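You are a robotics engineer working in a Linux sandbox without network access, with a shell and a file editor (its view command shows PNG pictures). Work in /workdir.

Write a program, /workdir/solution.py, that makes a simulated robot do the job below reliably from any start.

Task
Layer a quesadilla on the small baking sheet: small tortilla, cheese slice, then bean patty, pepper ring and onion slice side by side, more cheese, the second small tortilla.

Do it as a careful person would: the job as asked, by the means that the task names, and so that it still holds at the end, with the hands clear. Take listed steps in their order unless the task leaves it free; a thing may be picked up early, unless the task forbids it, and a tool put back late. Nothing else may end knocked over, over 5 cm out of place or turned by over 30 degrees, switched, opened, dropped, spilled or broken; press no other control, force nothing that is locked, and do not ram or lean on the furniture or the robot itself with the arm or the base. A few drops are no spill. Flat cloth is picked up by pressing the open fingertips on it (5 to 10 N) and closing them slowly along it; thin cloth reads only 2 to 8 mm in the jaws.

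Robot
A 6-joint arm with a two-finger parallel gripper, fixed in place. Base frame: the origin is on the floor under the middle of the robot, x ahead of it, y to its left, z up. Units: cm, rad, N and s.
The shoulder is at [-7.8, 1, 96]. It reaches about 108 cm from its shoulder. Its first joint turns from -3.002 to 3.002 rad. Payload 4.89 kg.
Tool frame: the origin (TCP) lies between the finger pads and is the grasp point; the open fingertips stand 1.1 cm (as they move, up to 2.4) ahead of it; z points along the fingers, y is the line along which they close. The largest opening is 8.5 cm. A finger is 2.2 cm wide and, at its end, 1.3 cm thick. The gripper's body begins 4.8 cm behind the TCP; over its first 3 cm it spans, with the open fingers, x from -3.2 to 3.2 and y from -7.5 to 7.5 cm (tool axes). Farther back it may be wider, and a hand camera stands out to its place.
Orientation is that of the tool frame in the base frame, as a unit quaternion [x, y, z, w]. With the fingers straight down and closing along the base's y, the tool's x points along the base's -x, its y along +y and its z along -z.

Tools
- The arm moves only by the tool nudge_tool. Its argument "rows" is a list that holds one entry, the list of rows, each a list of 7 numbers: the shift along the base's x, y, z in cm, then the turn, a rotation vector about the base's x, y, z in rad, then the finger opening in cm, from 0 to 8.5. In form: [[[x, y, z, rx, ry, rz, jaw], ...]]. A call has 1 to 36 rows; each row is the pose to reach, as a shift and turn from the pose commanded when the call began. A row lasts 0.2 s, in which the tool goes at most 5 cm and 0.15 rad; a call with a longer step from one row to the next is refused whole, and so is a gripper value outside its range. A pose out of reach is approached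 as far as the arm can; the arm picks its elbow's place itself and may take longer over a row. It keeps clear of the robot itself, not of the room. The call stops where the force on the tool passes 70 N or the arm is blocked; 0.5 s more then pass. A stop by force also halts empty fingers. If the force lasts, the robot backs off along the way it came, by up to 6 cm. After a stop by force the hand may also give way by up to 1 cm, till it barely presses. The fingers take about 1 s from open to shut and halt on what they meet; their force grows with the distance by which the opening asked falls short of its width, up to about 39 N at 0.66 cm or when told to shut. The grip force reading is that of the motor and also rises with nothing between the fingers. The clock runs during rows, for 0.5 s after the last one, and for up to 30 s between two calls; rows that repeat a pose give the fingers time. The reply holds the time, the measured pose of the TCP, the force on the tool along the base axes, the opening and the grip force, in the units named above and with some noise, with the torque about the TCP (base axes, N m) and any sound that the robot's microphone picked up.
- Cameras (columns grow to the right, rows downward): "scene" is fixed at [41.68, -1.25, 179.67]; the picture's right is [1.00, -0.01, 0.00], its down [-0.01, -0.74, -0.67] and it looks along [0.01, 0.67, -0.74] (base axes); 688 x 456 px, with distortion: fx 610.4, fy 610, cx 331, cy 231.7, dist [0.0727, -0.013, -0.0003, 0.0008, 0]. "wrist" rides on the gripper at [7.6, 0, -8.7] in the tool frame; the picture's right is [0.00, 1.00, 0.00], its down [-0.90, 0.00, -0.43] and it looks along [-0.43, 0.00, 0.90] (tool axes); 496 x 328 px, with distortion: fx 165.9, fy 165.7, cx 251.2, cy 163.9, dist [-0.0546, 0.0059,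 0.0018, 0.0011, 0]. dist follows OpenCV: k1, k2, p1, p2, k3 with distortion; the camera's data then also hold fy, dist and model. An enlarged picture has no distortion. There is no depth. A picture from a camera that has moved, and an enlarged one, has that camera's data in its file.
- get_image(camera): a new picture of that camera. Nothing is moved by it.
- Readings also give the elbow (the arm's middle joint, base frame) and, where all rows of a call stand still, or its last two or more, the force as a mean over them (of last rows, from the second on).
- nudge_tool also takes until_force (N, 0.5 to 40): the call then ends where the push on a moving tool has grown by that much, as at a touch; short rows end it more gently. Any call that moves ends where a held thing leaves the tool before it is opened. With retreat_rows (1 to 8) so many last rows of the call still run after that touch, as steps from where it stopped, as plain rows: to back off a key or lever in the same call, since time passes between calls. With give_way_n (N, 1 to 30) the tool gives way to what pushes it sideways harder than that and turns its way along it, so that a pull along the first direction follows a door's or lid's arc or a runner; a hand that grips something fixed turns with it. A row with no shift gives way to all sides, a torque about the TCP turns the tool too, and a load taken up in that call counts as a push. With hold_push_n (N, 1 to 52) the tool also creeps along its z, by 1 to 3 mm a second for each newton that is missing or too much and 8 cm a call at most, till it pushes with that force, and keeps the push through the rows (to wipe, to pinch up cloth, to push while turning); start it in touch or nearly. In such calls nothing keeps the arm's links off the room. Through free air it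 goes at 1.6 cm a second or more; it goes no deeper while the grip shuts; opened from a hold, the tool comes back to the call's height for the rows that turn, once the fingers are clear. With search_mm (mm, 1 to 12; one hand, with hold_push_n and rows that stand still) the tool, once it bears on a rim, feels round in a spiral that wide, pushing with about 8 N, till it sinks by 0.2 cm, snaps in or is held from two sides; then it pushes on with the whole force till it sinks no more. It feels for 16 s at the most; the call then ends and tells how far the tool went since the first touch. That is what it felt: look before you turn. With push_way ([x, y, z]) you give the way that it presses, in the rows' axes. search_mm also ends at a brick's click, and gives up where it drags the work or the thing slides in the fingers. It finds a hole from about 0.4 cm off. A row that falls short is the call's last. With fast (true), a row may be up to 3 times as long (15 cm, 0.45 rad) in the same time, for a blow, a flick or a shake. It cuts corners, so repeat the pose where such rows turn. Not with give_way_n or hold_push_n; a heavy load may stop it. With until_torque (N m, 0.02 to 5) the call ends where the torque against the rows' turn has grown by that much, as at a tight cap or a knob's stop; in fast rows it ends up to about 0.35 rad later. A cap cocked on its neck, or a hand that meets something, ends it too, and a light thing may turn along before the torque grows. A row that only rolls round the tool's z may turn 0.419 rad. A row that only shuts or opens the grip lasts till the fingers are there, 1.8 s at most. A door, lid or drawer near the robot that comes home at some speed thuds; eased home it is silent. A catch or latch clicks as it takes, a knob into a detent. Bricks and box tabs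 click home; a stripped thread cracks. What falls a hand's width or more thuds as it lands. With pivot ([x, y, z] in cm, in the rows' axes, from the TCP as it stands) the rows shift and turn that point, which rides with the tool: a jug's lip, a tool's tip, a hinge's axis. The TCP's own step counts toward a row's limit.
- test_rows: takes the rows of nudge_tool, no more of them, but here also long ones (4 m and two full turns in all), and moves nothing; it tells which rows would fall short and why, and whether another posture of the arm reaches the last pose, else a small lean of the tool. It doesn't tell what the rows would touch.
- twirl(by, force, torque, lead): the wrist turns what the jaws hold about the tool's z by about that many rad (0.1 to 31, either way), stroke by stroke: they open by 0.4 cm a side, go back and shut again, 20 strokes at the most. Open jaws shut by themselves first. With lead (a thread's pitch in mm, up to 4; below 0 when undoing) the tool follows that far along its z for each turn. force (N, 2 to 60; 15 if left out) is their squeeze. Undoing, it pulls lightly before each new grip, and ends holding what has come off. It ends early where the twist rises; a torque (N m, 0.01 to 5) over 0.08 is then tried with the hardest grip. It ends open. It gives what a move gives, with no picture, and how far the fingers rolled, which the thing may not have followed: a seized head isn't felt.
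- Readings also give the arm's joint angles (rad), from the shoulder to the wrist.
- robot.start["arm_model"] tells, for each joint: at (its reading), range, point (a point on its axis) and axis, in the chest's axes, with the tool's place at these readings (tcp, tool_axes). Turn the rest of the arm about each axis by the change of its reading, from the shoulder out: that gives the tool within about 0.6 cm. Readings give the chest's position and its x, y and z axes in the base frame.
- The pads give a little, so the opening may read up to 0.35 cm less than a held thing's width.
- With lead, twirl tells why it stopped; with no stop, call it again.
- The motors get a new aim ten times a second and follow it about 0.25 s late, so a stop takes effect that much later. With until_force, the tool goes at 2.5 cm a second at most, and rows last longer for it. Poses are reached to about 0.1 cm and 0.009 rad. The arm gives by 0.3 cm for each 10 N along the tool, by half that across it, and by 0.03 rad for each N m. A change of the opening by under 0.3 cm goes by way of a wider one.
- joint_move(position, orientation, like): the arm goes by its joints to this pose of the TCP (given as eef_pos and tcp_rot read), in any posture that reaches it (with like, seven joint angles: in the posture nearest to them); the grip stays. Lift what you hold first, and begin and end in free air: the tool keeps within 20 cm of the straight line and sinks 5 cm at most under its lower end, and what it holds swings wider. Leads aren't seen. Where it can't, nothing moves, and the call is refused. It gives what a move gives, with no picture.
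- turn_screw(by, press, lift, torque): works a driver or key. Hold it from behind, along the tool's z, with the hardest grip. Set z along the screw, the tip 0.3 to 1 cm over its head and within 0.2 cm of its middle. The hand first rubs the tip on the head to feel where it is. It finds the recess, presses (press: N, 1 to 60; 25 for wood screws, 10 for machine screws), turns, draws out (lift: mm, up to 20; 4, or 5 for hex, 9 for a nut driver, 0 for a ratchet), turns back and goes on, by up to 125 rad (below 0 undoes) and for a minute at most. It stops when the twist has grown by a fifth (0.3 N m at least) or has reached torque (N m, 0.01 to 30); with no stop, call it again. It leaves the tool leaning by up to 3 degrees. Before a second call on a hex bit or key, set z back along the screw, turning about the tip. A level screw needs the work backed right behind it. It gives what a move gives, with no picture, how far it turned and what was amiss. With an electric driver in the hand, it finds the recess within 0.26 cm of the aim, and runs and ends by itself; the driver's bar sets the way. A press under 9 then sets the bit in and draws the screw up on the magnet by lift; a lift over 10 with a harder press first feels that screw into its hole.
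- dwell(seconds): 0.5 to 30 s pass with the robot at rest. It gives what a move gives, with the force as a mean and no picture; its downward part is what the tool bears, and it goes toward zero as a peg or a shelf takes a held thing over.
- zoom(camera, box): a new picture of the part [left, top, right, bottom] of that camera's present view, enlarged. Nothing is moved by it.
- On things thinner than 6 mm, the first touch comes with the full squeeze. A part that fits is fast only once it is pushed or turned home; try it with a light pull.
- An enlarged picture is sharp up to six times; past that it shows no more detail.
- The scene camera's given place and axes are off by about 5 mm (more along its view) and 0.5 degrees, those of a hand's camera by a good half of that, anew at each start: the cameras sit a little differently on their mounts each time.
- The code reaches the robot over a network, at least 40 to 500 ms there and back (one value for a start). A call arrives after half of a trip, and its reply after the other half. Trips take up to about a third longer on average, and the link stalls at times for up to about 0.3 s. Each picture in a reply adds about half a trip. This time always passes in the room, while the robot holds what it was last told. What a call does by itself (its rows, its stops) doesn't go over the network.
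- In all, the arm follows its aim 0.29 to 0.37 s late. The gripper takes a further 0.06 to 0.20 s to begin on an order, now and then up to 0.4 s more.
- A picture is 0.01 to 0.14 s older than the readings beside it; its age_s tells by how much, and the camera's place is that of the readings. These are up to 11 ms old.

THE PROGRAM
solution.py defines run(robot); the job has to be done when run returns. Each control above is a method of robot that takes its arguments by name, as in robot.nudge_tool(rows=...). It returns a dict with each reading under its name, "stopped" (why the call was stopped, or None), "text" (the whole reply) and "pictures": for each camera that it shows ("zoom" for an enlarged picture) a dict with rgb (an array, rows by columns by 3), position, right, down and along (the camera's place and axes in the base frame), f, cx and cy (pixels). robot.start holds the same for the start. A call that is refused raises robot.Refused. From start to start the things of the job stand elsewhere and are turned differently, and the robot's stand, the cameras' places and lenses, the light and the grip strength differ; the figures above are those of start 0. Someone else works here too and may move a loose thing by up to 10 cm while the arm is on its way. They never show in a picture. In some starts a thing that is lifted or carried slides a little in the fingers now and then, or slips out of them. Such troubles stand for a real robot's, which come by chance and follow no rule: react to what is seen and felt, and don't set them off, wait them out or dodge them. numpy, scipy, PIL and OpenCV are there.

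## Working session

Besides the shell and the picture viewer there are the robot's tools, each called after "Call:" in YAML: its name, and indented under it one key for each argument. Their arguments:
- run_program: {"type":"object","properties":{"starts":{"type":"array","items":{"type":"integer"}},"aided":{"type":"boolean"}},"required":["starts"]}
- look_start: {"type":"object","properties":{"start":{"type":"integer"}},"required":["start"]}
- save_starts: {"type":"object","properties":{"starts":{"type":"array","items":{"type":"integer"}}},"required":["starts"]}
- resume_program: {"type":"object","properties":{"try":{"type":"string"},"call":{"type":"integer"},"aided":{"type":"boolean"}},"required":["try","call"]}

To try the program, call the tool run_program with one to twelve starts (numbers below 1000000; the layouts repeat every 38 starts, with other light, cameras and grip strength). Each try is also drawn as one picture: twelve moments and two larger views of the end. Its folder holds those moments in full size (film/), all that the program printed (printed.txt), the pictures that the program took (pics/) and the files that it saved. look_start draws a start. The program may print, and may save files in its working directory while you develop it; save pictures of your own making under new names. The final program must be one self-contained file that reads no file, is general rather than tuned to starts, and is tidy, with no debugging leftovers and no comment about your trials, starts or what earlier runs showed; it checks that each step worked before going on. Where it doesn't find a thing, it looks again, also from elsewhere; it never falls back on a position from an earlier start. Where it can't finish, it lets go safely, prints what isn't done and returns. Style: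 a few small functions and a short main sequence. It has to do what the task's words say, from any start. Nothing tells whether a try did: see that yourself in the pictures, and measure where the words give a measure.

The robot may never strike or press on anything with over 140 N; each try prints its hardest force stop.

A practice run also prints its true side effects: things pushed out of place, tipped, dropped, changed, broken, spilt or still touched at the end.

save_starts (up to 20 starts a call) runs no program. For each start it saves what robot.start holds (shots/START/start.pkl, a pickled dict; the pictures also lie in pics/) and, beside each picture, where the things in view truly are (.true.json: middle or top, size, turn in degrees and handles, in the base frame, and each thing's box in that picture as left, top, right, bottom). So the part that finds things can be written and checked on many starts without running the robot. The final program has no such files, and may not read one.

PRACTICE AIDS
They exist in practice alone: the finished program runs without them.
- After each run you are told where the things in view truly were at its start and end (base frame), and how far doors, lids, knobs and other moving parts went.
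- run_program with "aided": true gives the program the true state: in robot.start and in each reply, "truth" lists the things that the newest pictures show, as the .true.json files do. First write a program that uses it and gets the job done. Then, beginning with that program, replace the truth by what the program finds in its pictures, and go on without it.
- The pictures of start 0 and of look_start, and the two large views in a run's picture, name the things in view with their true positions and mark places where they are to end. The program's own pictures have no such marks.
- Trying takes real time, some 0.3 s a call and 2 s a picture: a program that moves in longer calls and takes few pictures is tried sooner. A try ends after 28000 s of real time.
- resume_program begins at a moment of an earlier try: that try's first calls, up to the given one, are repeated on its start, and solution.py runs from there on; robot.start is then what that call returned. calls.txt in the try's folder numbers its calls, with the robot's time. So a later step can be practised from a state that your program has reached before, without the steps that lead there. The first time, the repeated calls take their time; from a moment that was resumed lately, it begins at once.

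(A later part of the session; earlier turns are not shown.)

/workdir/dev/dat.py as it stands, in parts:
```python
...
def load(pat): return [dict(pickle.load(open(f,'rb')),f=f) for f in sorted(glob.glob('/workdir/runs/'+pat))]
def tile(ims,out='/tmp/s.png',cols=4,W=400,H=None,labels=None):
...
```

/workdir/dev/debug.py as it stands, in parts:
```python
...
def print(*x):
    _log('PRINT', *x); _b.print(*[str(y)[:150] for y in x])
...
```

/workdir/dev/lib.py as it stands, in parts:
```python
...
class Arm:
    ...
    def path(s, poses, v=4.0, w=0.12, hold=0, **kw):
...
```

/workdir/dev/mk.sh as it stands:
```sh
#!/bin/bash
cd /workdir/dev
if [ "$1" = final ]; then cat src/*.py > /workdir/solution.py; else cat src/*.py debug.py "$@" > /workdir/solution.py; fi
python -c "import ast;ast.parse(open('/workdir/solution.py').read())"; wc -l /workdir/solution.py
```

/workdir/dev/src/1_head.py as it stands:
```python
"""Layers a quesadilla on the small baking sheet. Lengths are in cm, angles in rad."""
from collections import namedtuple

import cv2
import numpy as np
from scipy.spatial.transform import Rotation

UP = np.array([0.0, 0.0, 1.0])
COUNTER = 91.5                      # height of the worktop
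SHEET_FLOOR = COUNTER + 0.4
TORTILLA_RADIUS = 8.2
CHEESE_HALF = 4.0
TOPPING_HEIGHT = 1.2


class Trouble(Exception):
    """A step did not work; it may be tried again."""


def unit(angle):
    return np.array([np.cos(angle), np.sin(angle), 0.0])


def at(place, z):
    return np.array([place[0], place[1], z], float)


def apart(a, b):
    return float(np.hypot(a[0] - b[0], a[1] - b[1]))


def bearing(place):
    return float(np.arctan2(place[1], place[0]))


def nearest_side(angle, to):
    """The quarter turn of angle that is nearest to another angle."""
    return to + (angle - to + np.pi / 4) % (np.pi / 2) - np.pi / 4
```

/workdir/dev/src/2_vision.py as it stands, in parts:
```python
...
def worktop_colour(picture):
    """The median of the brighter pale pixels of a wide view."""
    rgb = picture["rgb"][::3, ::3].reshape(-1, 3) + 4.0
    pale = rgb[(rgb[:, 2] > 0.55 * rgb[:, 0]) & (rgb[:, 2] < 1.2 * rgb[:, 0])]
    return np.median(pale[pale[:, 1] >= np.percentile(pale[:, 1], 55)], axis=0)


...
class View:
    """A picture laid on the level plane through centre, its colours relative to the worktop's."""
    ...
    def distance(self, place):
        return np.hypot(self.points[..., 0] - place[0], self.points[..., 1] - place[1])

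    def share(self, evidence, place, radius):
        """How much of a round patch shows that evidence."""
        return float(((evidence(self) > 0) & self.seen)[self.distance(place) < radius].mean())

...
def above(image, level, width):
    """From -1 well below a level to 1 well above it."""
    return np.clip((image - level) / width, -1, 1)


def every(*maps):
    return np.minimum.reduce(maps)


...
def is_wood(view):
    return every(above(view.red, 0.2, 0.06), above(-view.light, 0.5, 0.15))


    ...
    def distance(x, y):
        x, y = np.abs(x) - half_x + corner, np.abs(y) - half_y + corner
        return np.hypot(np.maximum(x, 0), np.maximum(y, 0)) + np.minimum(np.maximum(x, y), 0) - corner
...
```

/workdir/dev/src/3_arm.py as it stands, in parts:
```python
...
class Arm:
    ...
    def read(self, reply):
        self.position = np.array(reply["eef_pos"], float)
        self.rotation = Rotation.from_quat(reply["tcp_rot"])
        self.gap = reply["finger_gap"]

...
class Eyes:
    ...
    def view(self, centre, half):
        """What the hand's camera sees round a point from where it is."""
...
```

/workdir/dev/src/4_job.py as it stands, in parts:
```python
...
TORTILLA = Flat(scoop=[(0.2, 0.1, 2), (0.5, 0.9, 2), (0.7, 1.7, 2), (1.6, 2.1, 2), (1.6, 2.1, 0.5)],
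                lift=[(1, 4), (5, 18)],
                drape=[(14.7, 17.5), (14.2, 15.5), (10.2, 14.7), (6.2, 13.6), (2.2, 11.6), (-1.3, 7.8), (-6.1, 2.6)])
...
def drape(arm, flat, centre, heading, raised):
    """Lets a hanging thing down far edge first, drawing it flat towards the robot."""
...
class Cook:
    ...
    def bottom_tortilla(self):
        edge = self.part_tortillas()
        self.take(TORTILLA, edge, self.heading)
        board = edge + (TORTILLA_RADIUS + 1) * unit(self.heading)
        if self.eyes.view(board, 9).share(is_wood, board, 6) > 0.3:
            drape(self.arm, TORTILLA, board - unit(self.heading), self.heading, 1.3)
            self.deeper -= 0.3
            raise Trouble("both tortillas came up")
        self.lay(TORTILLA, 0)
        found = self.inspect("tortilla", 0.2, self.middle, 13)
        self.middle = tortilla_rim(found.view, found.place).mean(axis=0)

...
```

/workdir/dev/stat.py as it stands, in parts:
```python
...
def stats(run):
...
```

```bash
cd /workdir; grep -v "AIM" runs/028_start47/log.txt | cut -c1-190 | head -90; cat dev/ins.py dev/dat.py dev/stat.py
```

```text
  FIT v1 overview<guesses<find<prepare<_run sheet [40.32 50.98 93.  ] 40 q 0.59 
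#2 hover<look<find<prepare<_run_code< t 6.9 [43.58, 50.85, 119.8] F [0.2, 0.1, -0.3] gap 8.5 0.0  
  FIT v2 find<prepare<_run_code<_run_module sheet [40.94 51.23 93.  ] 44 q 0.53 
  FIT v3 overview<guesses<find<calibrate<pr cheese [51.57 34.6  93.  ] 39 q 0.7 
#6 hover<look<find<calibrate<prepare< t 15.1 [54.82, 30.95, 108.13] F [0.5, 0.1, 0.2] gap 8.5 0.1  
  FIT v4 find<calibrate<prepare<_run_code<_ cheese [51.32 35.35 93.  ] 42 q 0.93 
#9 hover<look<calibrate<prepare<_run_ t 19.1 [54.81, 38.63, 108.15] F [1.1, -1.1, 0.1] gap 8.5 0.0  
  FIT v5 calibrate<prepare<_run_code<_run_m cheese [51.94 34.98 93.  ] 42 q 0.93 
#12 hover<look<find<prepare<_run_code< t 23.0 [43.11, 48.89, 119.97] F [0.1, -0.1, -0.7] gap 8.5 0.1  
  FIT v6 find<prepare<_run_code<_run_module sheet [41.19 51.73 93.  ] 44 q 0.53 
  FIT v7 overview<guesses<find<spare<tortil tortilla [20.94 66.35 93.3 ] 0 q 0.31 
#15 hover<look<find<spare<tortilla_edg t 27.2 [24.1, 62.79, 108.34] F [-0.3, -0.4, -1.2] gap 8.5 0.1  
  FIT v8 find<spare<tortilla_edge<te<part_t tortilla [20.32 70.23 93.3 ] 0 q 0.52 
#18 hover<look<find<spare<tortilla_edg t 28.4 [23.51, 66.56, 108.34] F [-0.3, 0.3, 0.1] gap 8.5 0.1  
  FIT v9 find<spare<tortilla_edge<te<part_t tortilla [20.44 70.35 93.3 ] 0 q 0.63 
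#21 hover<tortilla_edge<te<part_tortil t 29.7 [19.52, 62.57, 108.44] F [-0.2, 0.2, -0.3] gap 8.5 0.1  
#23 drag<part_tortillas<bottom_tortill t 31.4 [18.02, 67.86, 96.74] F [0.0, -0.1, 0.1] gap 0.45 0.0  
#24 touch_down<drag<part_tortillas<bot t 33.8 [18.02, 67.93, 96.26] F [0.2, -0.3, 0.8] gap 0.45 0.1 stopped in row 9: the force on the tool changed by as much as was asked; the commanded pos
#25 drag<part_tortillas<bottom_tortill t 36.1 [16.9, 66.78, 96.23] F [-0.3, 0.1, 1.8] gap 0.43 0.0  
#26 drag<part_tortillas<bottom_tortill t 37.1 [16.84, 66.74, 100.96] F [0.6, 0.6, 0.5] gap 0.44 0.1  
#28 hover<look<find<spare<tortilla_edg t 38.5 [23.7, 66.86, 108.45] F [-0.4, -0.8, -0.3] gap 8.35 0.0  
  FIT v11 find<spare<tortilla_edge<te<part_t tortilla [20.94 71.23 93.3 ] 0 q 0.39 
#31 hover<tortilla_edge<te<part_tortil t 39.9 [19.89, 63.54, 108.42] F [-0.3, 0.4, 0.1] gap 8.52 0.0  
  OUT 0.81
  EDGE [13.87 64.18 93.3 ] 44.0 []
#33 scoop<scoop<take<bottom_tortilla<_ t 42.1 [12.01, 62.45, 101.35] F [0.7, -0.8, 0.3] gap 1.99 0.0  
#34 scoop<scoop<take<bottom_tortilla<_ t 43.4 [12.07, 62.46, 97.38] F [0.6, 0.1, -0.1] gap 1.99 0.1  
#35 scoop<scoop<take<bottom_tortilla<_ t 47.3 [12.05, 62.47, 94.57] F [-0.2, 0.1, 0.2] gap 1.96 0.1 stopped in row 16: the force on the tool changed by as much as was asked; the commanded po
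#36 scoop<scoop<take<bottom_tortilla<_ t 50.0 [13.24, 63.67, 94.65] F [0.0, -0.9, -0.1] gap 1.98 0.0  
#37 scoop<scoop<take<bottom_tortilla<_ t 55.1 [13.9, 64.23, 96.14] F [-1.2, 0.3, -0.5] gap 0.56 0.0  
#38 scoop<scoop<take<bottom_tortilla<_ t 56.4 [13.9, 64.23, 96.15] F [-0.7, 0.5, 0.4] gap 0.19 27.1  
#39 scoop<scoop<take<bottom_tortilla<_ t 59.7 [17.52, 67.69, 114.31] F [0.2, -1.2, -0.4] gap 0.15 21.6  
  SHARE bottom_tortilla is_wood 0.56
  DRAPE 19.77 69.88 93.3 0.768
#41 drape<drape<bottom_tortilla<_run_c t 67.8 [23.01, 73.1, 108.48] F [-0.1, 0.2, -1.1] gap 0.21 23.0  
#42 drape<drape<bottom_tortilla<_run_c t 72.8 [14.04, 64.43, 97.53] F [-0.7, -0.1, 0.0] gap 0.11 26.6  
#43 drape<drape<bottom_tortilla<_run_c t 74.3 [14.47, 64.7, 97.95] F [0.6, -0.5, 0.0] gap 1.53 0.0  
#44 drape<drape<bottom_tortilla<_run_c t 76.0 [12.9, 63.22, 98.7] F [-0.8, 0.7, -0.3] gap 1.53 0.1  
#45 drape<drape<bottom_tortilla<_run_c t 77.3 [12.95, 63.23, 106.8] F [-0.4, -0.1, -0.9] gap 1.53 0.0  
PRINT Trouble: both tortillas came up
#46 let_go<_run_code<_run_module_as_ma t 78.5 [12.95, 63.23, 107.25] F [-0.2, -0.7, 0.6] gap 2.99 0.1  
#47 let_go<_run_code<_run_module_as_ma t 79.8 [11.41, 61.76, 109.4] F [0.5, -0.1, 0.6] gap 2.99 0.1  
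#48 let_go<_run_code<_run_module_as_ma t 80.7 [11.43, 61.77, 109.39] F [0.0, -0.5, 0.6] gap 2.99 0.0  
#50 hover<look<find<spare<tortilla_edg t 82.9 [24.26, 67.7, 108.61] F [-0.2, -0.2, -0.1] gap 8.52 0.1  
  FIT v14 find<spare<tortilla_edge<te<part_t tortilla [20.19 69.98 93.3 ] 0 q 0.6 
#53 hover<tortilla_edge<te<part_tortil t 84.2 [19.0, 62.3, 108.37] F [0.2, -0.2, 0.3] gap 8.52 0.1  
  OUT 0.94
  EDGE [13.73 63.71 93.3 ] 44.0 []
#55 scoop<scoop<take<bottom_tortilla<_ t 86.6 [11.92, 61.89, 101.45] F [-0.2, -0.3, 0.4] gap 2.0 0.0  
#56 scoop<scoop<take<bottom_tortilla<_ t 87.9 [12.04, 61.97, 97.43] F [0.2, 0.6, 0.3] gap 2.0 0.0  
#57 scoop<scoop<take<bottom_tortilla<_ t 91.8 [11.92, 61.95, 94.6] F [-0.3, 0.1, 0.1] gap 2.0 0.2 stopped in row 16: the force on the tool changed by as much as was asked; the commanded pose
#58 scoop<scoop<take<bottom_tortilla<_ t 94.4 [13.13, 63.15, 94.64] F [0.3, -0.9, 0.1] gap 2.0 0.1  
#59 scoop<scoop<take<bottom_tortilla<_ t 98.9 [13.75, 63.81, 96.2] F [-0.3, -0.5, -0.6] gap 0.34 4.0  
#60 scoop<scoop<take<bottom_tortilla<_ t 104.6 [13.75, 63.81, 96.2] F [-0.5, -0.4, 0.9] gap 0.34 3.7  
#61 scoop<scoop<take<bottom_tortilla<_ t 107.9 [17.48, 67.33, 114.34] F [-0.1, 0.0, 0.0] gap 0.34 4.1  
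  SHARE bottom_tortilla is_wood 0.45
  DRAPE 19.84 69.61 93.3 0.768
#63 drape<drape<bottom_tortilla<_run_c t 115.9 [23.05, 72.7, 108.54] F [-0.1, 0.0, -0.1] gap 0.34 4.8  
#64 drape<drape<bottom_tortilla<_run_c t 121.0 [14.21, 64.1, 97.53] F [-0.4, 0.3, -1.2] gap 0.34 3.7  
#65 drape<drape<bottom_tortilla<_run_c t 122.4 [14.57, 64.52, 97.95] F [0.2, 0.1, -0.4] gap 1.45 0.1  
#66 drape<drape<bottom_tortilla<_run_c t 124.1 [12.97, 62.95, 98.79] F [-0.8, 0.6, 1.0] gap 1.45 0.1  
#67 drape<drape<bottom_tortilla<_run_c t 125.4 [13.0, 63.0, 106.84] F [0.1, -0.4, -0.2] gap 1.45 0.1  
PRINT Trouble: both tortillas came up
#68 let_go<_run_code<_run_module_as_ma t 126.7 [13.0, 62.99, 107.38] F [-0.1, -0.1, 0.1] gap 2.93 0.1  
#69 let_go<_run_code<_run_module_as_ma t 128.2 [11.41, 61.52, 109.54] F [-0.1, -0.5, 0.3] gap 2.93 0.0  
#70 let_go<_run_code<_run_module_as_ma t 129.0 [11.41, 61.52, 109.54] F [0.4, 0.6, 0.9] gap 2.93 0.0  
#72 hover<look<find<spare<tortilla_edg t 131.2 [23.38, 66.65, 108.57] F [-1.2, -0.2, -0.9] gap 8.46 0.0  
  FIT v17 find<spare<tortilla_edge<te<part_t tortilla [20.19 69.98 93.3 ] 0 q 0.63 
#75 hover<tortilla_edge<te<part_tortil t 132.6 [19.1, 62.39, 108.49] F [-0.5, 0.3, 0.4] gap 8.46 0.0  
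  OUT 0.46
  EDGE [13.85 63.85 93.3 ] 44.0 []
#77 scoop<scoop<take<bottom_tortilla<_ t 134.8 [12.0, 62.19, 101.5] F [0.3, 0.3, 0.3] gap 1.93 0.0  
#78 scoop<scoop<take<bottom_tortilla<_ t 136.1 [11.99, 62.1, 97.49] F [0.1, 0.9, -0.4] gap 1.93 0.1  
#79 scoop<scoop<take<bottom_tortilla<_ t 140.1 [12.07, 62.18, 94.57] F [0.4, -0.6, 0.3] gap 1.93 0.0 stopped in row 16: the force on the tool changed by as much as was asked; the commanded p
#80 scoop<scoop<take<bottom_tortilla<_ t 142.6 [13.28, 63.24, 94.6] F [-0.1, 0.3, -0.1] gap 1.93 0.1  
#81 scoop<scoop<take<bottom_tortilla<_ t 147.7 [13.86, 63.89, 96.05] F [-0.6, 1.0, 0.1] gap 0.48 0.1  
#82 scoop<scoop<take<bottom_tortilla<_ t 148.8 [13.86, 63.89, 96.04] F [-0.4, 0.5, 0.1] gap 0.0 22.2  
#83 scoop<scoop<take<bottom_tortilla<_ t 152.0 [17.48, 67.31, 114.01] F [0.0, 0.0, -0.3] gap 0.0 22.0  
PRINT Trouble: the fingers missed the edge
#84 let_go<_run_code<_run_module_as_ma t 153.3 [17.47, 67.29, 114.47] F [0.4, 0.0, -0.4] gap 1.47 0.0  
#85 let_go<_run_code<_run_module_as_ma t 154.6 [15.95, 65.81, 116.53] F [0.1, -0.4, 0.5] gap 1.47 0.1  
#86 let_go<_run_code<_run_module_as_ma t 155.5 [15.96, 65.82, 116.55] F [0.1, 0.1, -0.7] gap 1.47 0.0  
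#88 hover<look<find<spare<tortilla_edg t 157.6 [23.42, 66.45, 108.42] F [0.6, 0.1, -0.2] gap 8.51 0.1  
  FIT v19 find<spare<tortilla_edge<te<part_t tortilla [20.44 70.35 93.3 ] 0 q 0.65 
#91 hover<tortilla_edge<te<part_tortil t 159.0 [19.38, 62.57, 108.43] F [-0.7, -0.4, 0.5] gap 8.51 0.1  
  OUT -0.04
#93 drag<part_tortillas<bottom_tortill t 160.6 [17.81, 67.59, 96.65] F [-0.5, -0.6, 0.1] gap 0.36 0.2  
#94 touch_down<drag<part_tortillas<bot t 163.0 [17.93, 67.81, 96.26] F [-0.6, 0.7, 1.0] gap 0.36 0.0 stopped in row 9: the force on the tool changed by as much as was asked; the commanded po
#95 drag<part_tortillas<bottom_tortill t 164.7 [17.32, 67.22, 96.24] F [0.7, 0.6, 1.5] gap 0.31 0.0  
#96 drag<part_tortillas<bottom_tortill t 165.8 [17.31, 67.21, 101.18] F [-0.1, 0.1, 0.9] gap 0.35 0.0  
import sys,re
from dat import *
def views(run,pat,cols=7,W=260,last=None):
    ims=[];L=[]
    for r in sorted(glob.glob(f'/workdir/runs/{run}')):
        D=[d for d in load(r.split('/')[-1]+'/v*.pkl') if re.search(pat,d['tag'])]
        for d in D[-last:] if last else D:
            ims.append(d['pic']['rgb']); L.append(r.split('start')[1]+' '+d['f'][-8:-4]+' '+'<'.join(t[:7] for t in d['tag'].split('<') if t not in('view','look') and t[0]!='_'))
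    tile(ims,cols=cols,W=W,H=int(W*.85),labels=L)
import pickle,glob,numpy as np,cv2,sys
from scipy.spatial.transform import Rotation as Rot
def load(pat): return [dict(pickle.load(open(f,'rb')),f=f) for f in sorted(glob.glob('/workdir/runs/'+pat))]
def tile(ims,out='/tmp/s.png',cols=4,W=400,H=None,labels=None):
    H=H or int(W*.68); o=[]
    for i,im in enumerate(ims):
        s=min(W/im.shape[1],H/im.shape[0]); im=cv2.resize(im,None,fx=s,fy=s,interpolation=cv2.INTER_AREA if s<1 else cv2.INTER_CUBIC)[:H,:W]
        if im.ndim==2: im=np.dstack([im]*3)
        im=cv2.copyMakeBorder(np.ascontiguousarray(im[:,:,::-1]),0,H-im.shape[0],0,W-im.shape[1],0)
        if labels: cv2.putText(im,labels[i],(3,14),0,0.45,(0,0,255),1)
        o.append(im)
    while len(o)%cols: o.append(o[0]*0)
    cv2.imwrite(out,np.vstack([np.hstack(o[k:k+cols]) for k in range(0,len(o),cols)]))
def lab(d): return d['f'].split('/')[-2].replace('start','s')+' '+d['tag']
import glob,re,sys,numpy as np,collections,pickle
def stats(run):
    A=collections.defaultdict(list); F=collections.defaultdict(list); Q=collections.defaultdict(list)
    for r in sorted(glob.glob(f'/workdir/runs/{run}')):
        L=open(r+'/log.txt').read().split('\n'); out=[]; c=None; fs=[]
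        for l in L:
            w=l.split()
            if not w: continue
            if w[0]=='AIM': A[w[1].split('<')[0]].append([float(x) for x in w[-4:]])
            if w[0]=='DRAPE': c=np.array([float(x) for x in w[1:3]]); H=float(w[4])
            if w[0]=='FIT':
                k=(w[2].split('<')[0],w[3]); Q[k].append(float(l.split(' q ')[1].split()[0]))
                if 'err' in l: F[k].append([float(x) for x in l.split('err [')[1].strip(' ]').split()][:2])
                if k[0]=='inspect' and c is not None:
                    p=np.array([float(x) for x in l.split('[')[1].split(']')[0].split()][:2])-c
                    out.append('%s(%.1f,%.1f)'%(w[3][:3],p@[np.cos(H),np.sin(H)],p@[-np.sin(H),np.cos(H)]))
            if w[0]=='SHARE': A['share '+w[1]].append([float(w[-1])])
            if w[0]=='OUT': out.append('out'+w[1])
            if w[0]=='FIT' and w[2].startswith('<genexpr><follow'): fs.append(float(l.split(' q ')[1].split()[0]))
            if l[0]=='#':
                f=np.linalg.norm(eval(re.search(r'F (\[.*?\])',l).group(1)))
                if f>5: out.append('F%.0f@%s'%(f,w[0]+w[1][:12]))
            if w[0]=='PRINT' and 'layered' not in l: out.append('['+l[6:90]+']')
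        print(r.split('/')[-1],sum('drag' in l and 'touch' in l and l[0]=='#' for l in L),*out,'dq',np.round(max([0]+list(np.diff(fs)[::2])),2))
    return A,F,Q
```

```bash
cd /workdir/dev; python - <<'E'
import sys; sys.path.insert(0,'.')
from dat import *
import glob
ims=[];L=[]
for r in sorted(glob.glob('/workdir/runs/02[1-8]*')):
    D=[d for d in load(r.split('/')[-1]+'/v*.pkl') if d['tag'].startswith('view<bottom_tort') ]
    for d in D:
        ims.append(d['pic']['rgb']); L.append(r.split('/')[-1].replace('start','')+' '+d['f'][-8:-4])
print(len(ims))
tile(ims,cols=6,W=260,H=200,labels=L)
E
grep -H SHARE ../runs/02[1-8]*/log.txt | grep wood | sed 's/.*runs.//; s/log.txt.*is_wood//' | tr '\n' ';'
```

```text
3
028_start47/ 0.56;028_start47/ 0.45;028_start52/ 0.0;
```

View /tmp/s.png

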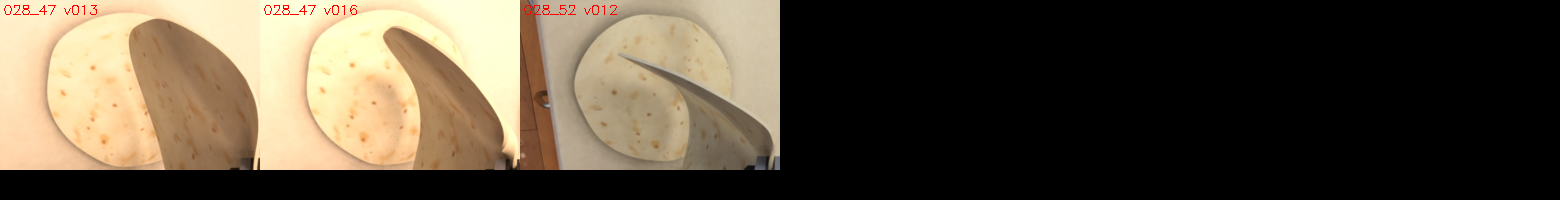

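```bash
cd /workdir/dev; python - <<'E'
import sys; sys.path.insert(0,'.')
from dat import *
import glob,collections
c=collections.Counter()
ims=[];L=[]
for r in sorted(glob.glob('/workdir/runs/0*')):
    for f in sorted(glob.glob(r+'/*.pkl')):
        try: d=pickle.load(open(f,'rb'))
        except Exception as e: continue
        t=str(d.get('tag',''))
        if t.startswith('held'):
            p=d.get('pic') 
            ims.append(p['rgb']); L.append(r.split('/')[-1].replace('start','')+' '+t[:10])
print(len(ims))
tile(ims[:36],cols=6,W=260,H=180,labels=L[:36])
E
python - <<'E'
import json
t=json.load(open('/workdir/shots/47/pics/000_scene.true.json')) if __import__('os').path.exists('/workdir/shots/47/pics/000_scene.true.json') else None
import glob
f=glob.glob('/workdir/**/47/pics/*scene.true.json',recursive=True); print(f)
for x in json.load(open(f[0])) if isinstance(json.load(open(f[0])),list) else json.load(open(f[0]))['things']: print({k:x[k] for k in x if k in('name','centre','size')})
E
```

```text
53
['/workdir/shots/47/pics/000_scene.true.json']
{'name': 'small tortilla', 'centre': [20.3, 70.3, 93.3]}
{'name': 'small tortilla', 'centre': [20.9, 70.4, 93.5]}
{'name': 'cheese slice', 'centre': [51.8, 35.4, 93.0]}
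{'name': 'cheese slice', 'centre': [57.8, 27.9, 93.0]}
{'name': 'red pepper ring', 'centre': [61.7, 45.2, 93.5], 'size': [5.6, 5.4, 1.2]}
{'name': 'onion slice', 'centre': [61.2, 36.7, 93.5], 'size': [5.2, 5.2, 1.2]}
{'name': 'black bean patty', 'centre': [69.5, 35.3, 93.5], 'size': [5.4, 5.4, 1.2]}
{'name': 'small baking sheet', 'centre': [40.7, 51.8, 92.3], 'size': [21.0, 23.0, 1.6]}
{'name': 'chopping board', 'centre': [60.3, 36.0, 92.2], 'size': [19.0, 20.0, 1.4]}
```

View /tmp/s.png

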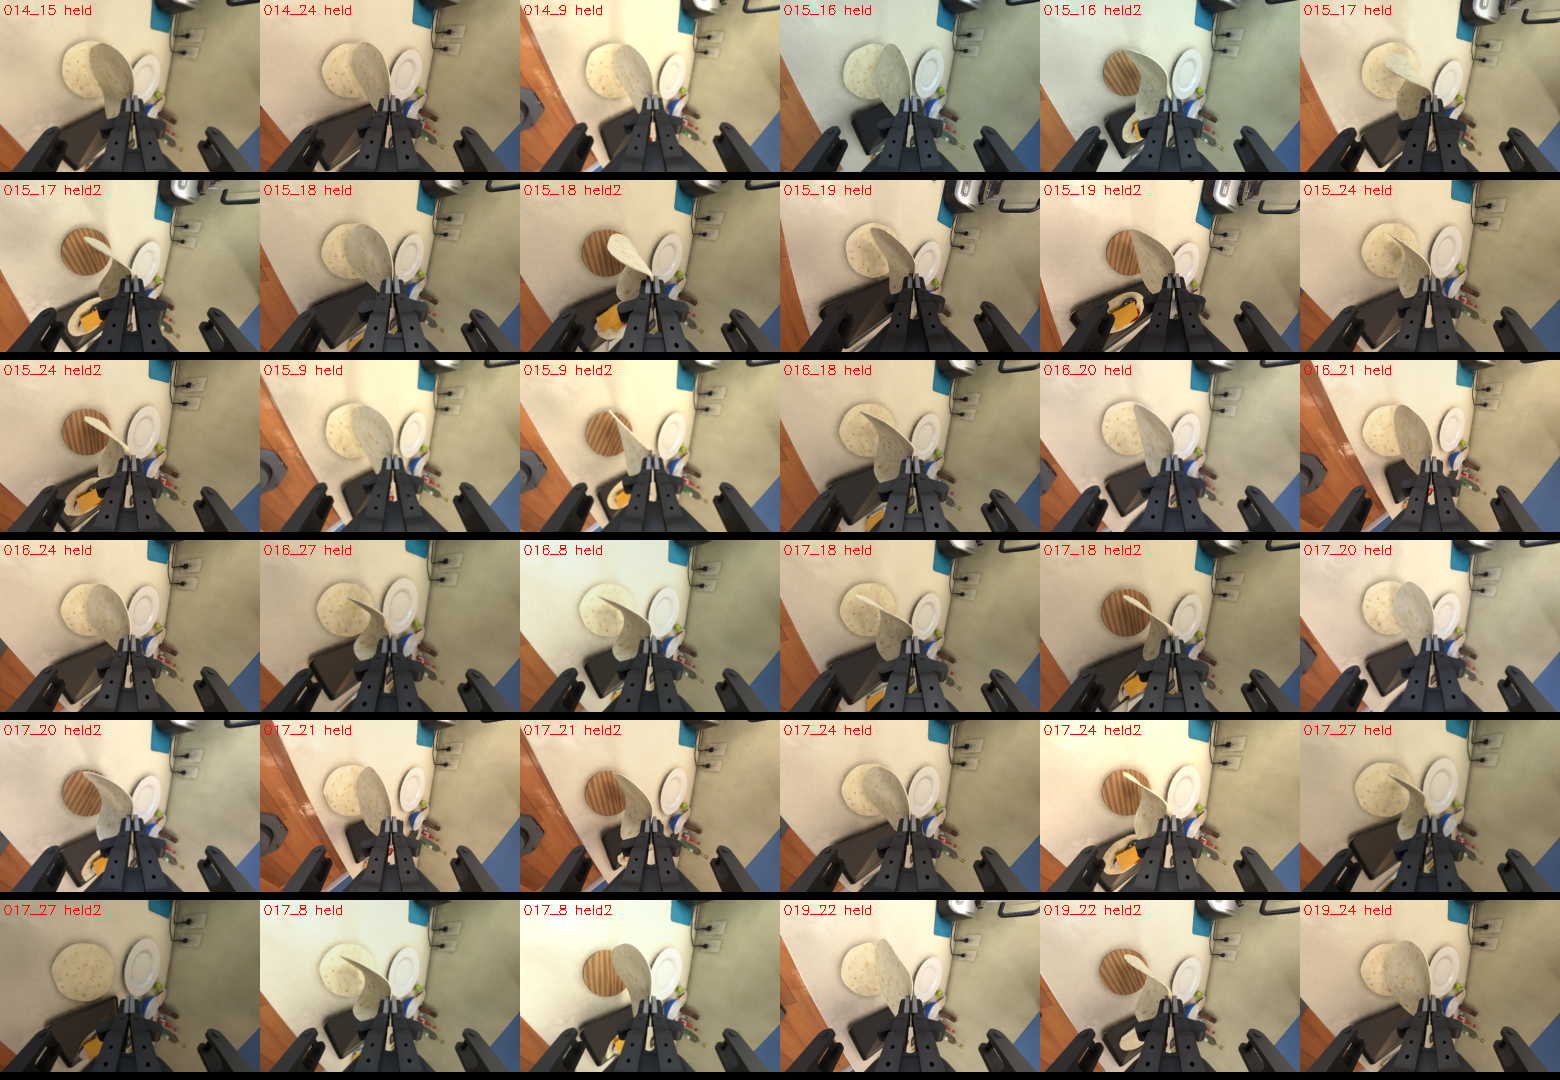

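```bash
cd /workdir/dev; python - <<'E'
import sys; sys.path.insert(0,'.')
from dat import *
import glob,collections
exec(open('src/1_head.py').read()+open('src/2_vision.py').read())
for r in sorted(glob.glob('/workdir/runs/0*')):
    for f in sorted(glob.glob(r+'/*.pkl')):
        try: d=pickle.load(open(f,'rb'))
        except Exception as e: continue
        t=str(d.get('tag',''))
        if t.startswith('held'):
            print(r[-11:],t,d.keys(), [ (x['name'],x['centre']) for x in (d.get('truth') or []) if 'tort' in x['name']]); break
    else: continue
    if r.endswith('015_start16'): break
E
```

```text
014_start15 held dict_keys(['tag', 'pic', 'truth', 'p', 'q', 'gap', 'P', 'r']) [('small tortilla', [36.0, 79.2, 93.3]), ('small tortilla', [34.9, 77.2, 103.8])]
014_start24 held dict_keys(['tag', 'pic', 'truth', 'p', 'q', 'gap', 'P', 'r']) [('small tortilla', [33.5, 65.6, 93.3]), ('small tortilla', [32.5, 64.5, 103.8])]
/014_start9 held dict_keys(['tag', 'pic', 'truth', 'p', 'q', 'gap', 'P', 'r']) [('small tortilla', [20.3, 70.3, 93.3]), ('small tortilla', [19.3, 68.7, 104.0])]
015_start16 held dict_keys(['tag', 'pic', 'truth', 'p', 'q', 'gap', 'P', 'r']) [('small tortilla', [32.4, 75.9, 93.3]), ('small tortilla', [31.5, 74.6, 103.7])]
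```

```bash
cd /workdir/dev; python - <<'E'
import sys; sys.path.insert(0,'.')
from dat import *
import glob,collections
exec(open('src/1_head.py').read()+open('src/2_vision.py').read())
R=collections.defaultdict(list)
for r in sorted(glob.glob('/workdir/runs/0*')):
    c=None
    for f in sorted(glob.glob(r+'/*.pkl')):
        try: d=pickle.load(open(f,'rb'))
        except Exception as e: continue
        t=str(d.get('tag',''))
        if t=='held':
            T=[x['centre'] for x in d['truth'] if 'tort' in x['name']]; c=np.array(min(T,key=lambda x:x[2]),float)
        if t.startswith('held') and c is not None:
            z=Rotation.from_quat(d['q']).apply([0,0,1]) if not hasattr(d['q'],'apply') else d['q'].apply([0,0,1])
            a=unit(bearing(z)); v=View(d['pic'],worktop_colour(d['pic']),c,10)
            m=v.distance(c-4*a)<1.6
            R[t].append((round(float(np.median(v.light[m])),2),round(float(np.median(v.red[m])),2),round(v.share(is_wood,c-4*a,1.6),2), r[-10:]))
for k in R:
    print(k,len(R[k]))
    for x in R[k]: print('  ',x,end='')
    print()
for d in load('028*/v*.pkl'):
    if d['tag'].startswith('view<bottom'):
        v=View(d['pic'],d['white'],d['centre'],10); 
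        a=unit(0.768 if '47' in d['f'][-14:-8] else 1.2); m=v.distance(d['centre']-4*a)<1.6
        print(d['f'],np.median(v.light[m]),np.median(v.red[m]),d['white'])
E
```

```text
held 31
   (-0.02, 0.02, 0.0, '14_start15')   (-0.04, 0.03, 0.0, '14_start24')   (-0.0, 0.02, 0.0, '014_start9')   (-0.03, 0.02, 0.0, '15_start16')   (-0.14, 0.04, 0.0, '15_start17')   (-0.06, 0.02, 0.0, '15_start18')   (-0.13, 0.03, 0.0, '15_start19')   (-0.12, 0.03, 0.0, '15_start24')   (0.0, 0.02, 0.0, '015_start9')   (-0.1, 0.02, 0.0, '16_start18')   (-0.03, 0.02, 0.0, '16_start20')   (-0.03, 0.03, 0.0, '16_start21')   (-0.0, 0.02, 0.0, '16_start24')   (-0.04, 0.02, 0.0, '16_start27')   (-0.17, 0.07, 0.0, '016_start8')   (-0.19, 0.02, 0.0, '17_start18')   (0.05, 0.02, 0.0, '17_start20')   (-0.03, 0.03, 0.0, '17_start21')   (-0.06, 0.03, 0.0, '17_start24')   (-0.03, 0.02, 0.0, '17_start27')   (-0.16, 0.06, 0.0, '017_start8')   (-0.05, 0.03, 0.0, '19_start22')   (-0.02, 0.02, 0.0, '19_start24')   (-0.1, 0.02, 0.0, '19_start27')   (-0.01, 0.02, 0.0, '019_start8')   (0.03, 0.02, 0.0, '20_start16')   (-0.02, 0.02, 0.0, '20_start22')   (-0.24, 0.02, 0.0, '20_start24')   (-0.16, 0.02, 0.0, '20_start27')   (-0.18, 0.04, 0.0, '020_start8')   (-0.02, 0.03, 0.0, '020_start9')
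held2 22
   (-0.67, 0.25, 0.99, '15_start16')   (-0.69, 0.26, 1.0, '15_start17')   (-0.78, 0.26, 1.0, '15_start18')   (-0.68, 0.25, 0.98, '15_start19')   (-0.72, 0.26, 1.0, '15_start24')   (-0.63, 0.24, 0.93, '015_start9')   (-0.76, 0.26, 1.0, '17_start18')   (-0.68, 0.25, 0.97, '17_start20')   (-0.69, 0.27, 1.0, '17_start21')   (-0.7, 0.27, 1.0, '17_start24')   (0.02, 0.03, 0.0, '17_start27')   (-0.61, 0.27, 0.87, '017_start8')   (-0.72, 0.26, 1.0, '19_start22')   (-0.73, 0.25, 1.0, '19_start24')   (-0.69, 0.25, 1.0, '19_start27')   (-0.75, 0.26, 1.0, '019_start8')   (-0.71, 0.25, 1.0, '20_start16')   (-0.63, 0.25, 0.9, '20_start22')   (-0.69, 0.25, 1.0, '20_start24')   (-0.68, 0.26, 1.0, '20_start27')   (-0.77, 0.26, 1.0, '020_start8')   (-0.59, 0.23, 0.76, '020_start9')
/workdir/runs/028_start47/v013.pkl -0.14578782 0.14578782 [259. 258. 225.]
/workdir/runs/028_start47/v016.pkl -0.17768118 0.17768118 [259. 258. 225.]
/workdir/runs/028_start52/v012.pkl -0.26787946 0.021863788 [218. 200. 174.]
```

```bash
cd /workdir/dev; python - <<'E'
import re
p='src/2_vision.py'; s=open(p).read()
s=s.replace("return every(above(view.red, 0.2, 0.06), above(-view.light, 0.5, 0.15))","return every(above(view.red, 0.15, 0.06), above(-view.light, 0.42, 0.15))")
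open(p,'w').write(s)
p='src/4_job.py'; s=open(p).read()
s=s.replace("""        board = edge + (TORTILLA_RADIUS + 1) * unit(self.heading)
        if self.eyes.view(board, 9).share(is_wood, board, 6) > 0.3:
            drape(self.arm, TORTILLA, board - unit(self.heading), self.heading, 1.3)
""","""        uncovered = edge + 5 * unit(self.heading)
        if self.eyes.view(uncovered, 7).share(is_wood, uncovered, 1.6) > 0.5:
            drape(self.arm, TORTILLA, edge + TORTILLA_RADIUS * unit(self.heading), self.heading, 1.3)
""")
open(p,'w').write(s)
exec(open('stat.py').read())
A,F,Q=stats('028*')
for k in Q: print(k,np.round(Q[k],2))
E
./mk.sh
```

```text
028_start47 2 out0.81 [Trouble: both tortillas came up] out0.94 [Trouble: both tortillas came up] out0.46 [Trouble: the fingers missed the edge] out-0.04 [Trouble: the upper tortilla has not slid as it should] [Not done: bottom tortilla, first cheese slice, bean patty, pepper ring, onion slice,] dq 0
028_start52 1 out0.95 tor(-0.3,-0.4) che(-0.1,0.1) pat(2.1,2.9) pep(2.2,-2.8) oni(-3.0,-0.1) che(-0.1,-0.1) out0.01 tor(0.2,-0.0) dq 0
('overview', 'sheet') [0.59 0.65]
('find', 'sheet') [0.53 0.53 0.89 0.87]
('overview', 'cheese') [0.7 0.9]
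('find', 'cheese') [0.93 0.94 0.95 0.7  0.94]
('calibrate', 'cheese') [0.93 0.95]
('overview', 'tortilla') [0.31 0.5 ]
('find', 'tortilla') [0.52 0.63 0.39 0.6  0.63 0.65 0.68 0.68 0.65]
('', 'sheet') [0.44 0.44 0.54 0.54 0.62 0.62 0.62 0.62 0.58 0.58 0.54 0.54 0.47 0.47]
('inspect', 'tortilla') [0.79 0.67]
('inspect', 'cheese') [0.95 0.89]
('overview', 'patty') [0.46]
('find', 'patty') [0.82]
('free_yaw', 'pepper') [0.49 0.1 ]
('free_yaw', 'onion') [0.94 0.86]
('grip_topping', 'patty') [0.77]
('inspect', 'patty') [0.79]
('overview', 'pepper') [0.73]
('find', 'pepper') [0.81]
('free_yaw', 'patty') [0.12 0.2 ]
('grip_topping', 'pepper') [0.75]
('inspect', 'pepper') [0.81]
('overview', 'onion') [0.11]
('find', 'onion') [0.1  0.1  0.1  0.74 0.92]
('grip_topping', 'onion') [0.77]
('inspect', 'onion') [0.94]
716 /workdir/solution.py
```

Call:
run_program:
  starts: [47,50,54,55,60,61,62,63,64,65,66,67]

```text
start 47: the program ran to its end; ended at 300 s after 181 calls; force stops 0; side effects: none; picture: runs/029_start47/film.png
truly, at the start (base frame, cm): small tortilla middle [20.3, 70.3, 93.3]; small tortilla middle [20.9, 70.4, 93.5]; cheese slice middle [51.8, 35.4, 93.0]; cheese slice middle [57.8, 27.9, 93.0]; red pepper ring middle [61.7, 45.2, 93.5], turned -32.0 degrees; onion slice middle [61.2, 36.7, 93.5], turned -52.0 degrees; black bean patty middle [69.5, 35.3, 93.5], turned -52.0 degrees; small baking sheet middle [40.7, 51.8, 92.3], turned -47.0 degrees; chopping board middle [60.3, 36.0, 92.2], turned -52.0 degrees
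truly, at the end (base frame, cm): small tortilla middle [41.7, 50.8, 93.2]; small tortilla middle [41.1, 50.9, 92.0]; small baking sheet middle [40.7, 51.8, 92.3], turned -47.0 degrees; chopping board middle [60.4, 36.1, 92.2], turned -52.0 degrees
truly, parts that move: narrow cupboard drawer slides from 0 (shut) to 475 (open) mm: 0 at the start, 0 to 0 on the way, 0 at the end; left wide cupboard door turns from 0 (shut) to 108 (open) degrees: 0 at the start, 0 to 0 on the way, 0 at the end; right wide cupboard door turns from 0 (shut) to 108 (open) degrees: 0 at the start, 0 to 0 on the way, 0 at the end
The quesadilla is layered.

start 50: the program ran to its end; ended at 285 s after 167 calls; force stops 0; side effects: none; picture: runs/029_start50/film.png
truly, at the start (base frame, cm): small tortilla middle [34.0, 67.1, 93.3]; small tortilla middle [34.3, 67.6, 93.5]; cheese slice middle [61.1, 32.0, 93.0]; cheese slice middle [68.2, 25.6, 93.0]; red pepper ring middle [69.2, 43.2, 93.5], turned -22.0 degrees; onion slice middle [70.1, 34.9, 93.5], turned -42.0 degrees; black bean patty middle [78.6, 34.8, 93.5], turned -42.0 degrees; small baking sheet middle [52.4, 50.8, 92.3], turned -41.0 degrees
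truly, at the end (base frame, cm): small tortilla middle [52.8, 51.1, 93.3]; small tortilla middle [51.9, 50.9, 92.0]; small baking sheet middle [52.4, 50.8, 92.3], turned -41.0 degrees; round board middle [34.1, 67.4, 92.4], turned -22.0 degrees
The quesadilla is layered.

start 54: the program ran to its end; ended at 313 s after 167 calls; force stops 0; side effects: none; picture: runs/029_start54/film.png
truly, at the start (base frame, cm): small tortilla middle [32.4, 75.9, 93.3]; small tortilla middle [32.6, 76.4, 93.5]; cheese slice middle [58.1, 44.7, 93.0]; cheese slice middle [62.3, 36.1, 93.0]; red pepper ring middle [69.9, 52.0, 93.5], turned -44.0 degrees; onion slice middle [67.6, 43.9, 93.5], turned -64.0 degrees; black bean patty middle [75.4, 40.6, 93.5], turned -64.0 degrees; small baking sheet middle [49.2, 62.5, 92.3], turned -42.0 degrees
truly, at the end (base frame, cm): small tortilla middle [49.5, 62.9, 93.2]; small tortilla middle [48.5, 62.8, 92.0]; small baking sheet middle [49.2, 62.5, 92.3], turned -42.0 degrees
truly, parts that move: narrow cupboard drawer slides from 0 (shut) to 475 (open) mm: 0 at the start, 0 to 0 on the way, 0 at the end
The quesadilla is layered.

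start 55: the program ran to its end; ended at 295 s after 169 calls; force stops 0; side effects: none; picture: runs/029_start55/film.png
truly, at the start (base frame, cm): small tortilla middle [28.7, 79.5, 93.3]; small tortilla middle [29.0, 80.1, 93.5]; cheese slice middle [57.8, 44.4, 93.0]; cheese slice middle [62.5, 36.0, 93.0]; red pepper ring middle [69.2, 52.4, 93.5], turned -41.0 degrees; onion slice middle [67.3, 44.2, 93.5], turned -61.0 degrees; black bean patty middle [75.3, 41.4, 93.5], turned -61.0 degrees; small baking sheet middle [46.4, 61.2, 92.3], turned -40.0 degrees
truly, at the end (base frame, cm): small tortilla middle [47.0, 59.9, 93.4]; small tortilla middle [46.3, 60.7, 92.0]; small baking sheet middle [46.4, 61.2, 92.3], turned -40.0 degrees; round board middle [28.9, 79.8, 92.4], turned -23.0 degrees
The quesadilla is layered.

start 60: the program ran to its end; ended at 368 s after 188 calls; force stops 0; side effects: none; picture: runs/029_start60/film.png
truly, at the start (base frame, cm): small tortilla middle [27.8, 79.1, 93.3]; small tortilla middle [28.0, 79.6, 93.5]; cheese slice middle [59.9, 43.5, 93.0]; cheese slice middle [65.3, 35.6, 93.0]; red pepper ring middle [70.5, 52.5, 93.5], turned -36.0 degrees; onion slice middle [69.4, 44.1, 93.5], turned -56.0 degrees; black bean patty middle [77.6, 42.1, 93.5], turned -56.0 degrees; small baking sheet middle [46.6, 60.5, 92.3], turned -44.0 degrees
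truly, at the end (base frame, cm): small tortilla middle [47.3, 60.5, 93.3]; small tortilla middle [46.5, 60.2, 92.0]; small baking sheet middle [46.6, 60.5, 92.3], turned -44.0 degrees
The quesadilla is layered.

start 61: the program ran to its end; ended at 288 s after 166 calls; force stops 0; side effects: none; picture: runs/029_start61/film.png
truly, at the start (base frame, cm): small tortilla middle [30.3, 79.7, 93.3]; small tortilla middle [30.8, 80.1, 93.5]; cheese slice middle [53.1, 40.9, 93.0]; cheese slice middle [59.8, 34.1, 93.0]; red pepper ring middle [61.9, 51.7, 93.5], turned -25.0 degrees; onion slice middle [62.3, 43.3, 93.5], turned -45.0 degrees; black bean patty middle [70.7, 42.7, 93.5], turned -45.0 degrees; small baking sheet middle [44.9, 60.7, 92.3], turned -47.0 degrees
truly, at the end (base frame, cm): small tortilla middle [44.9, 60.9, 93.3]; small tortilla middle [44.6, 60.9, 92.0]; small baking sheet middle [44.9, 60.7, 92.3], turned -47.0 degrees
The quesadilla is layered.

start 62: the program ran to its end; ended at 304 s after 166 calls; force stops 0; side effects: none; picture: runs/029_start62/film.png
truly, at the start (base frame, cm): small tortilla middle [33.5, 65.6, 93.3]; small tortilla middle [34.0, 66.0, 93.5]; cheese slice middle [55.4, 26.1, 93.0]; cheese slice middle [61.0, 18.4, 93.0]; red pepper ring middle [65.6, 35.5, 93.5], turned -34.0 degrees; onion slice middle [64.8, 27.1, 93.5], turned -54.0 degrees; black bean patty middle [73.0, 25.4, 93.5], turned -54.0 degrees; small baking sheet middle [46.1, 44.9, 92.3], turned -48.0 degrees; round board middle [33.7, 65.8, 92.4], turned -48.0 degrees
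truly, at the end (base frame, cm): small tortilla middle [46.6, 45.2, 93.3]; small tortilla middle [46.0, 45.0, 92.0]; small baking sheet middle [46.1, 44.9, 92.3], turned -48.0 degrees; round board middle [33.7, 65.8, 92.4], turned -48.0 degrees
truly, parts that move: narrow cupboard drawer slides from 0 (shut) to 475 (open) mm: 0 at the start, 0 to 0 on the way, 0 at the end; left wide cupboard door turns from 0 (shut) to 108 (open) degrees: 0 at the start, 0 to 0 on the way, 0 at the end; right wide cupboard door turns from 0 (shut) to 108 (open) degrees: 0 at the start, 0 to 0 on the way, 0 at the end
The quesadilla is layered.

start 63: the program ran to its end; ended at 288 s after 167 calls; force stops 0; side effects: none; picture: runs/029_start63/film.png
truly, at the start (base frame, cm): small tortilla middle [30.9, 77.5, 93.3]; small tortilla middle [31.1, 78.0, 93.5]; cheese slice middle [57.4, 39.5, 93.0]; cheese slice middle [64.7, 33.2, 93.0]; red pepper ring middle [65.4, 50.9, 93.5], turned -21.0 degrees; onion slice middle [66.4, 42.5, 93.5], turned -41.0 degrees; black bean patty middle [74.9, 42.6, 93.5], turned -41.0 degrees; small baking sheet middle [43.3, 54.7, 92.3], turned -40.0 degrees; chopping board middle [65.7, 41.6, 92.2], turned -41.0 degrees
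truly, at the end (base frame, cm): small tortilla middle [43.6, 54.4, 93.3]; small tortilla middle [43.0, 54.5, 92.0]; small baking sheet middle [43.3, 54.7, 92.3], turned -40.0 degrees; chopping board middle [65.8, 41.8, 92.2], turned -41.0 degrees
The quesadilla is layered.

start 64: the program ran to its end; ended at 338 s after 179 calls; force stops 0; side effects: none; picture: runs/029_start64/film.png
truly, at the start (base frame, cm): small tortilla middle [27.9, 75.1, 93.3]; small tortilla middle [28.4, 75.5, 93.5]; cheese slice middle [57.5, 40.8, 93.0]; cheese slice middle [64.2, 33.9, 93.0]; red pepper ring middle [66.3, 51.5, 93.5], turned -26.0 degrees; onion slice middle [66.7, 43.1, 93.5], turned -46.0 degrees; black bean patty middle [75.1, 42.5, 93.5], turned -46.0 degrees; small baking sheet middle [43.2, 56.7, 92.3], turned -34.0 degrees; chopping board middle [65.8, 42.2, 92.2], turned -46.0 degrees
truly, at the end (base frame, cm): small tortilla middle [43.6, 56.4, 93.3]; small tortilla middle [43.6, 56.0, 92.0]; small baking sheet middle [43.2, 56.7, 92.3], turned -34.0 degrees; chopping board middle [65.8, 42.2, 92.2], turned -46.0 degrees; round board middle [28.2, 75.3, 92.4], turned -53.0 degrees
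truly, parts that move: left wide cupboard door turns from 0 (shut) to 108 (open) degrees: 0 at the start, 0 to 0 on the way, 0 at the end; right wide cupboard door turns from 0 (shut) to 108 (open) degrees: 0 at the start, 0 to 0 on the way, 0 at the end
The quesadilla is layered.

start 65: the program ran to its end; ended at 325 s after 185 calls; force stops 0; side effects: none; picture: runs/029_start65/film.png
truly, at the start (base frame, cm): small tortilla middle [37.5, 85.4, 93.3]; small tortilla middle [38.0, 85.8, 93.5]; cheese slice middle [59.6, 45.4, 93.0]; cheese slice middle [67.5, 39.9, 93.0]; red pepper ring middle [66.2, 57.6, 93.5], turned -15.0 degrees; onion slice middle [68.2, 49.4, 93.5], turned -35.0 degrees; black bean patty middle [76.5, 50.4, 93.5], turned -35.0 degrees; small baking sheet middle [49.7, 67.8, 92.3], turned -46.0 degrees; chopping board middle [67.5, 48.4, 92.2], turned -35.0 degrees
truly, at the end (base frame, cm): small tortilla middle [50.3, 67.0, 93.3]; small tortilla middle [49.6, 67.3, 92.0]; small baking sheet middle [49.7, 67.8, 92.3], turned -46.0 degrees; chopping board middle [67.6, 48.5, 92.2], turned -35.0 degrees
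truly, parts that move: narrow cupboard drawer slides from 0 (shut) to 475 (open) mm: 0 at the start, 0 to 0 on the way, 0 at the end; right wide cupboard door turns from 0 (shut) to 108 (open) degrees: 0 at the start, 0 to 0 on the way, 0 at the end
The quesadilla is layered.

start 66: the program ran to its end; ended at 350 s after 166 calls; force stops 0; side effects: none; picture: runs/029_start66/film.png
truly, at the start (base frame, cm): small tortilla middle [27.3, 79.9, 93.3]; small tortilla middle [27.7, 80.3, 93.5]; cheese slice middle [49.3, 45.9, 93.0]; cheese slice middle [54.9, 38.1, 93.0]; red pepper ring middle [59.6, 55.2, 93.5], turned -34.0 degrees; onion slice middle [58.7, 46.8, 93.5], turned -54.0 degrees; black bean patty middle [67.0, 45.0, 93.5], turned -54.0 degrees; small baking sheet middle [42.1, 63.7, 92.3], turned -47.0 degrees
truly, at the end (base frame, cm): small tortilla middle [42.6, 63.2, 93.3]; small tortilla middle [42.1, 63.4, 92.0]; small baking sheet middle [42.1, 63.7, 92.3], turned -47.0 degrees; round board middle [27.5, 80.1, 92.4], turned -49.0 degrees
The quesadilla is layered.

start 67: the program ran to its end; ended at 297 s after 179 calls; force stops 0; side effects: none; picture: runs/029_start67/film.png
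truly, at the start (base frame, cm): small tortilla middle [30.8, 67.1, 93.3]; small tortilla middle [31.3, 67.4, 93.5]; cheese slice middle [60.5, 36.6, 93.0]; cheese slice middle [67.1, 29.6, 93.0]; red pepper ring middle [69.5, 47.2, 93.5], turned -27.0 degrees; onion slice middle [69.7, 38.7, 93.5], turned -47.0 degrees; black bean patty middle [78.1, 38.0, 93.5], turned -47.0 degrees; small baking sheet middle [46.5, 52.6, 92.3], turned -37.0 degrees; chopping board middle [68.9, 37.9, 92.2], turned -47.0 degrees
truly, at the end (base frame, cm): small tortilla middle [46.7, 51.4, 93.3]; small tortilla middle [46.5, 51.3, 92.0]; small baking sheet middle [46.5, 52.6, 92.3], turned -37.0 degrees; chopping board middle [68.9, 38.0, 92.2], turned -47.0 degrees
truly, parts that move: left wide cupboard door turns from 0 (shut) to 108 (open) degrees: 0 at the start, 0 to 0 on the way, 0 at the end; right wide cupboard door turns from 0 (shut) to 108 (open) degrees: 0 at the start, 0 to 0 on the way, 0 at the end
The quesadilla is layered.
```

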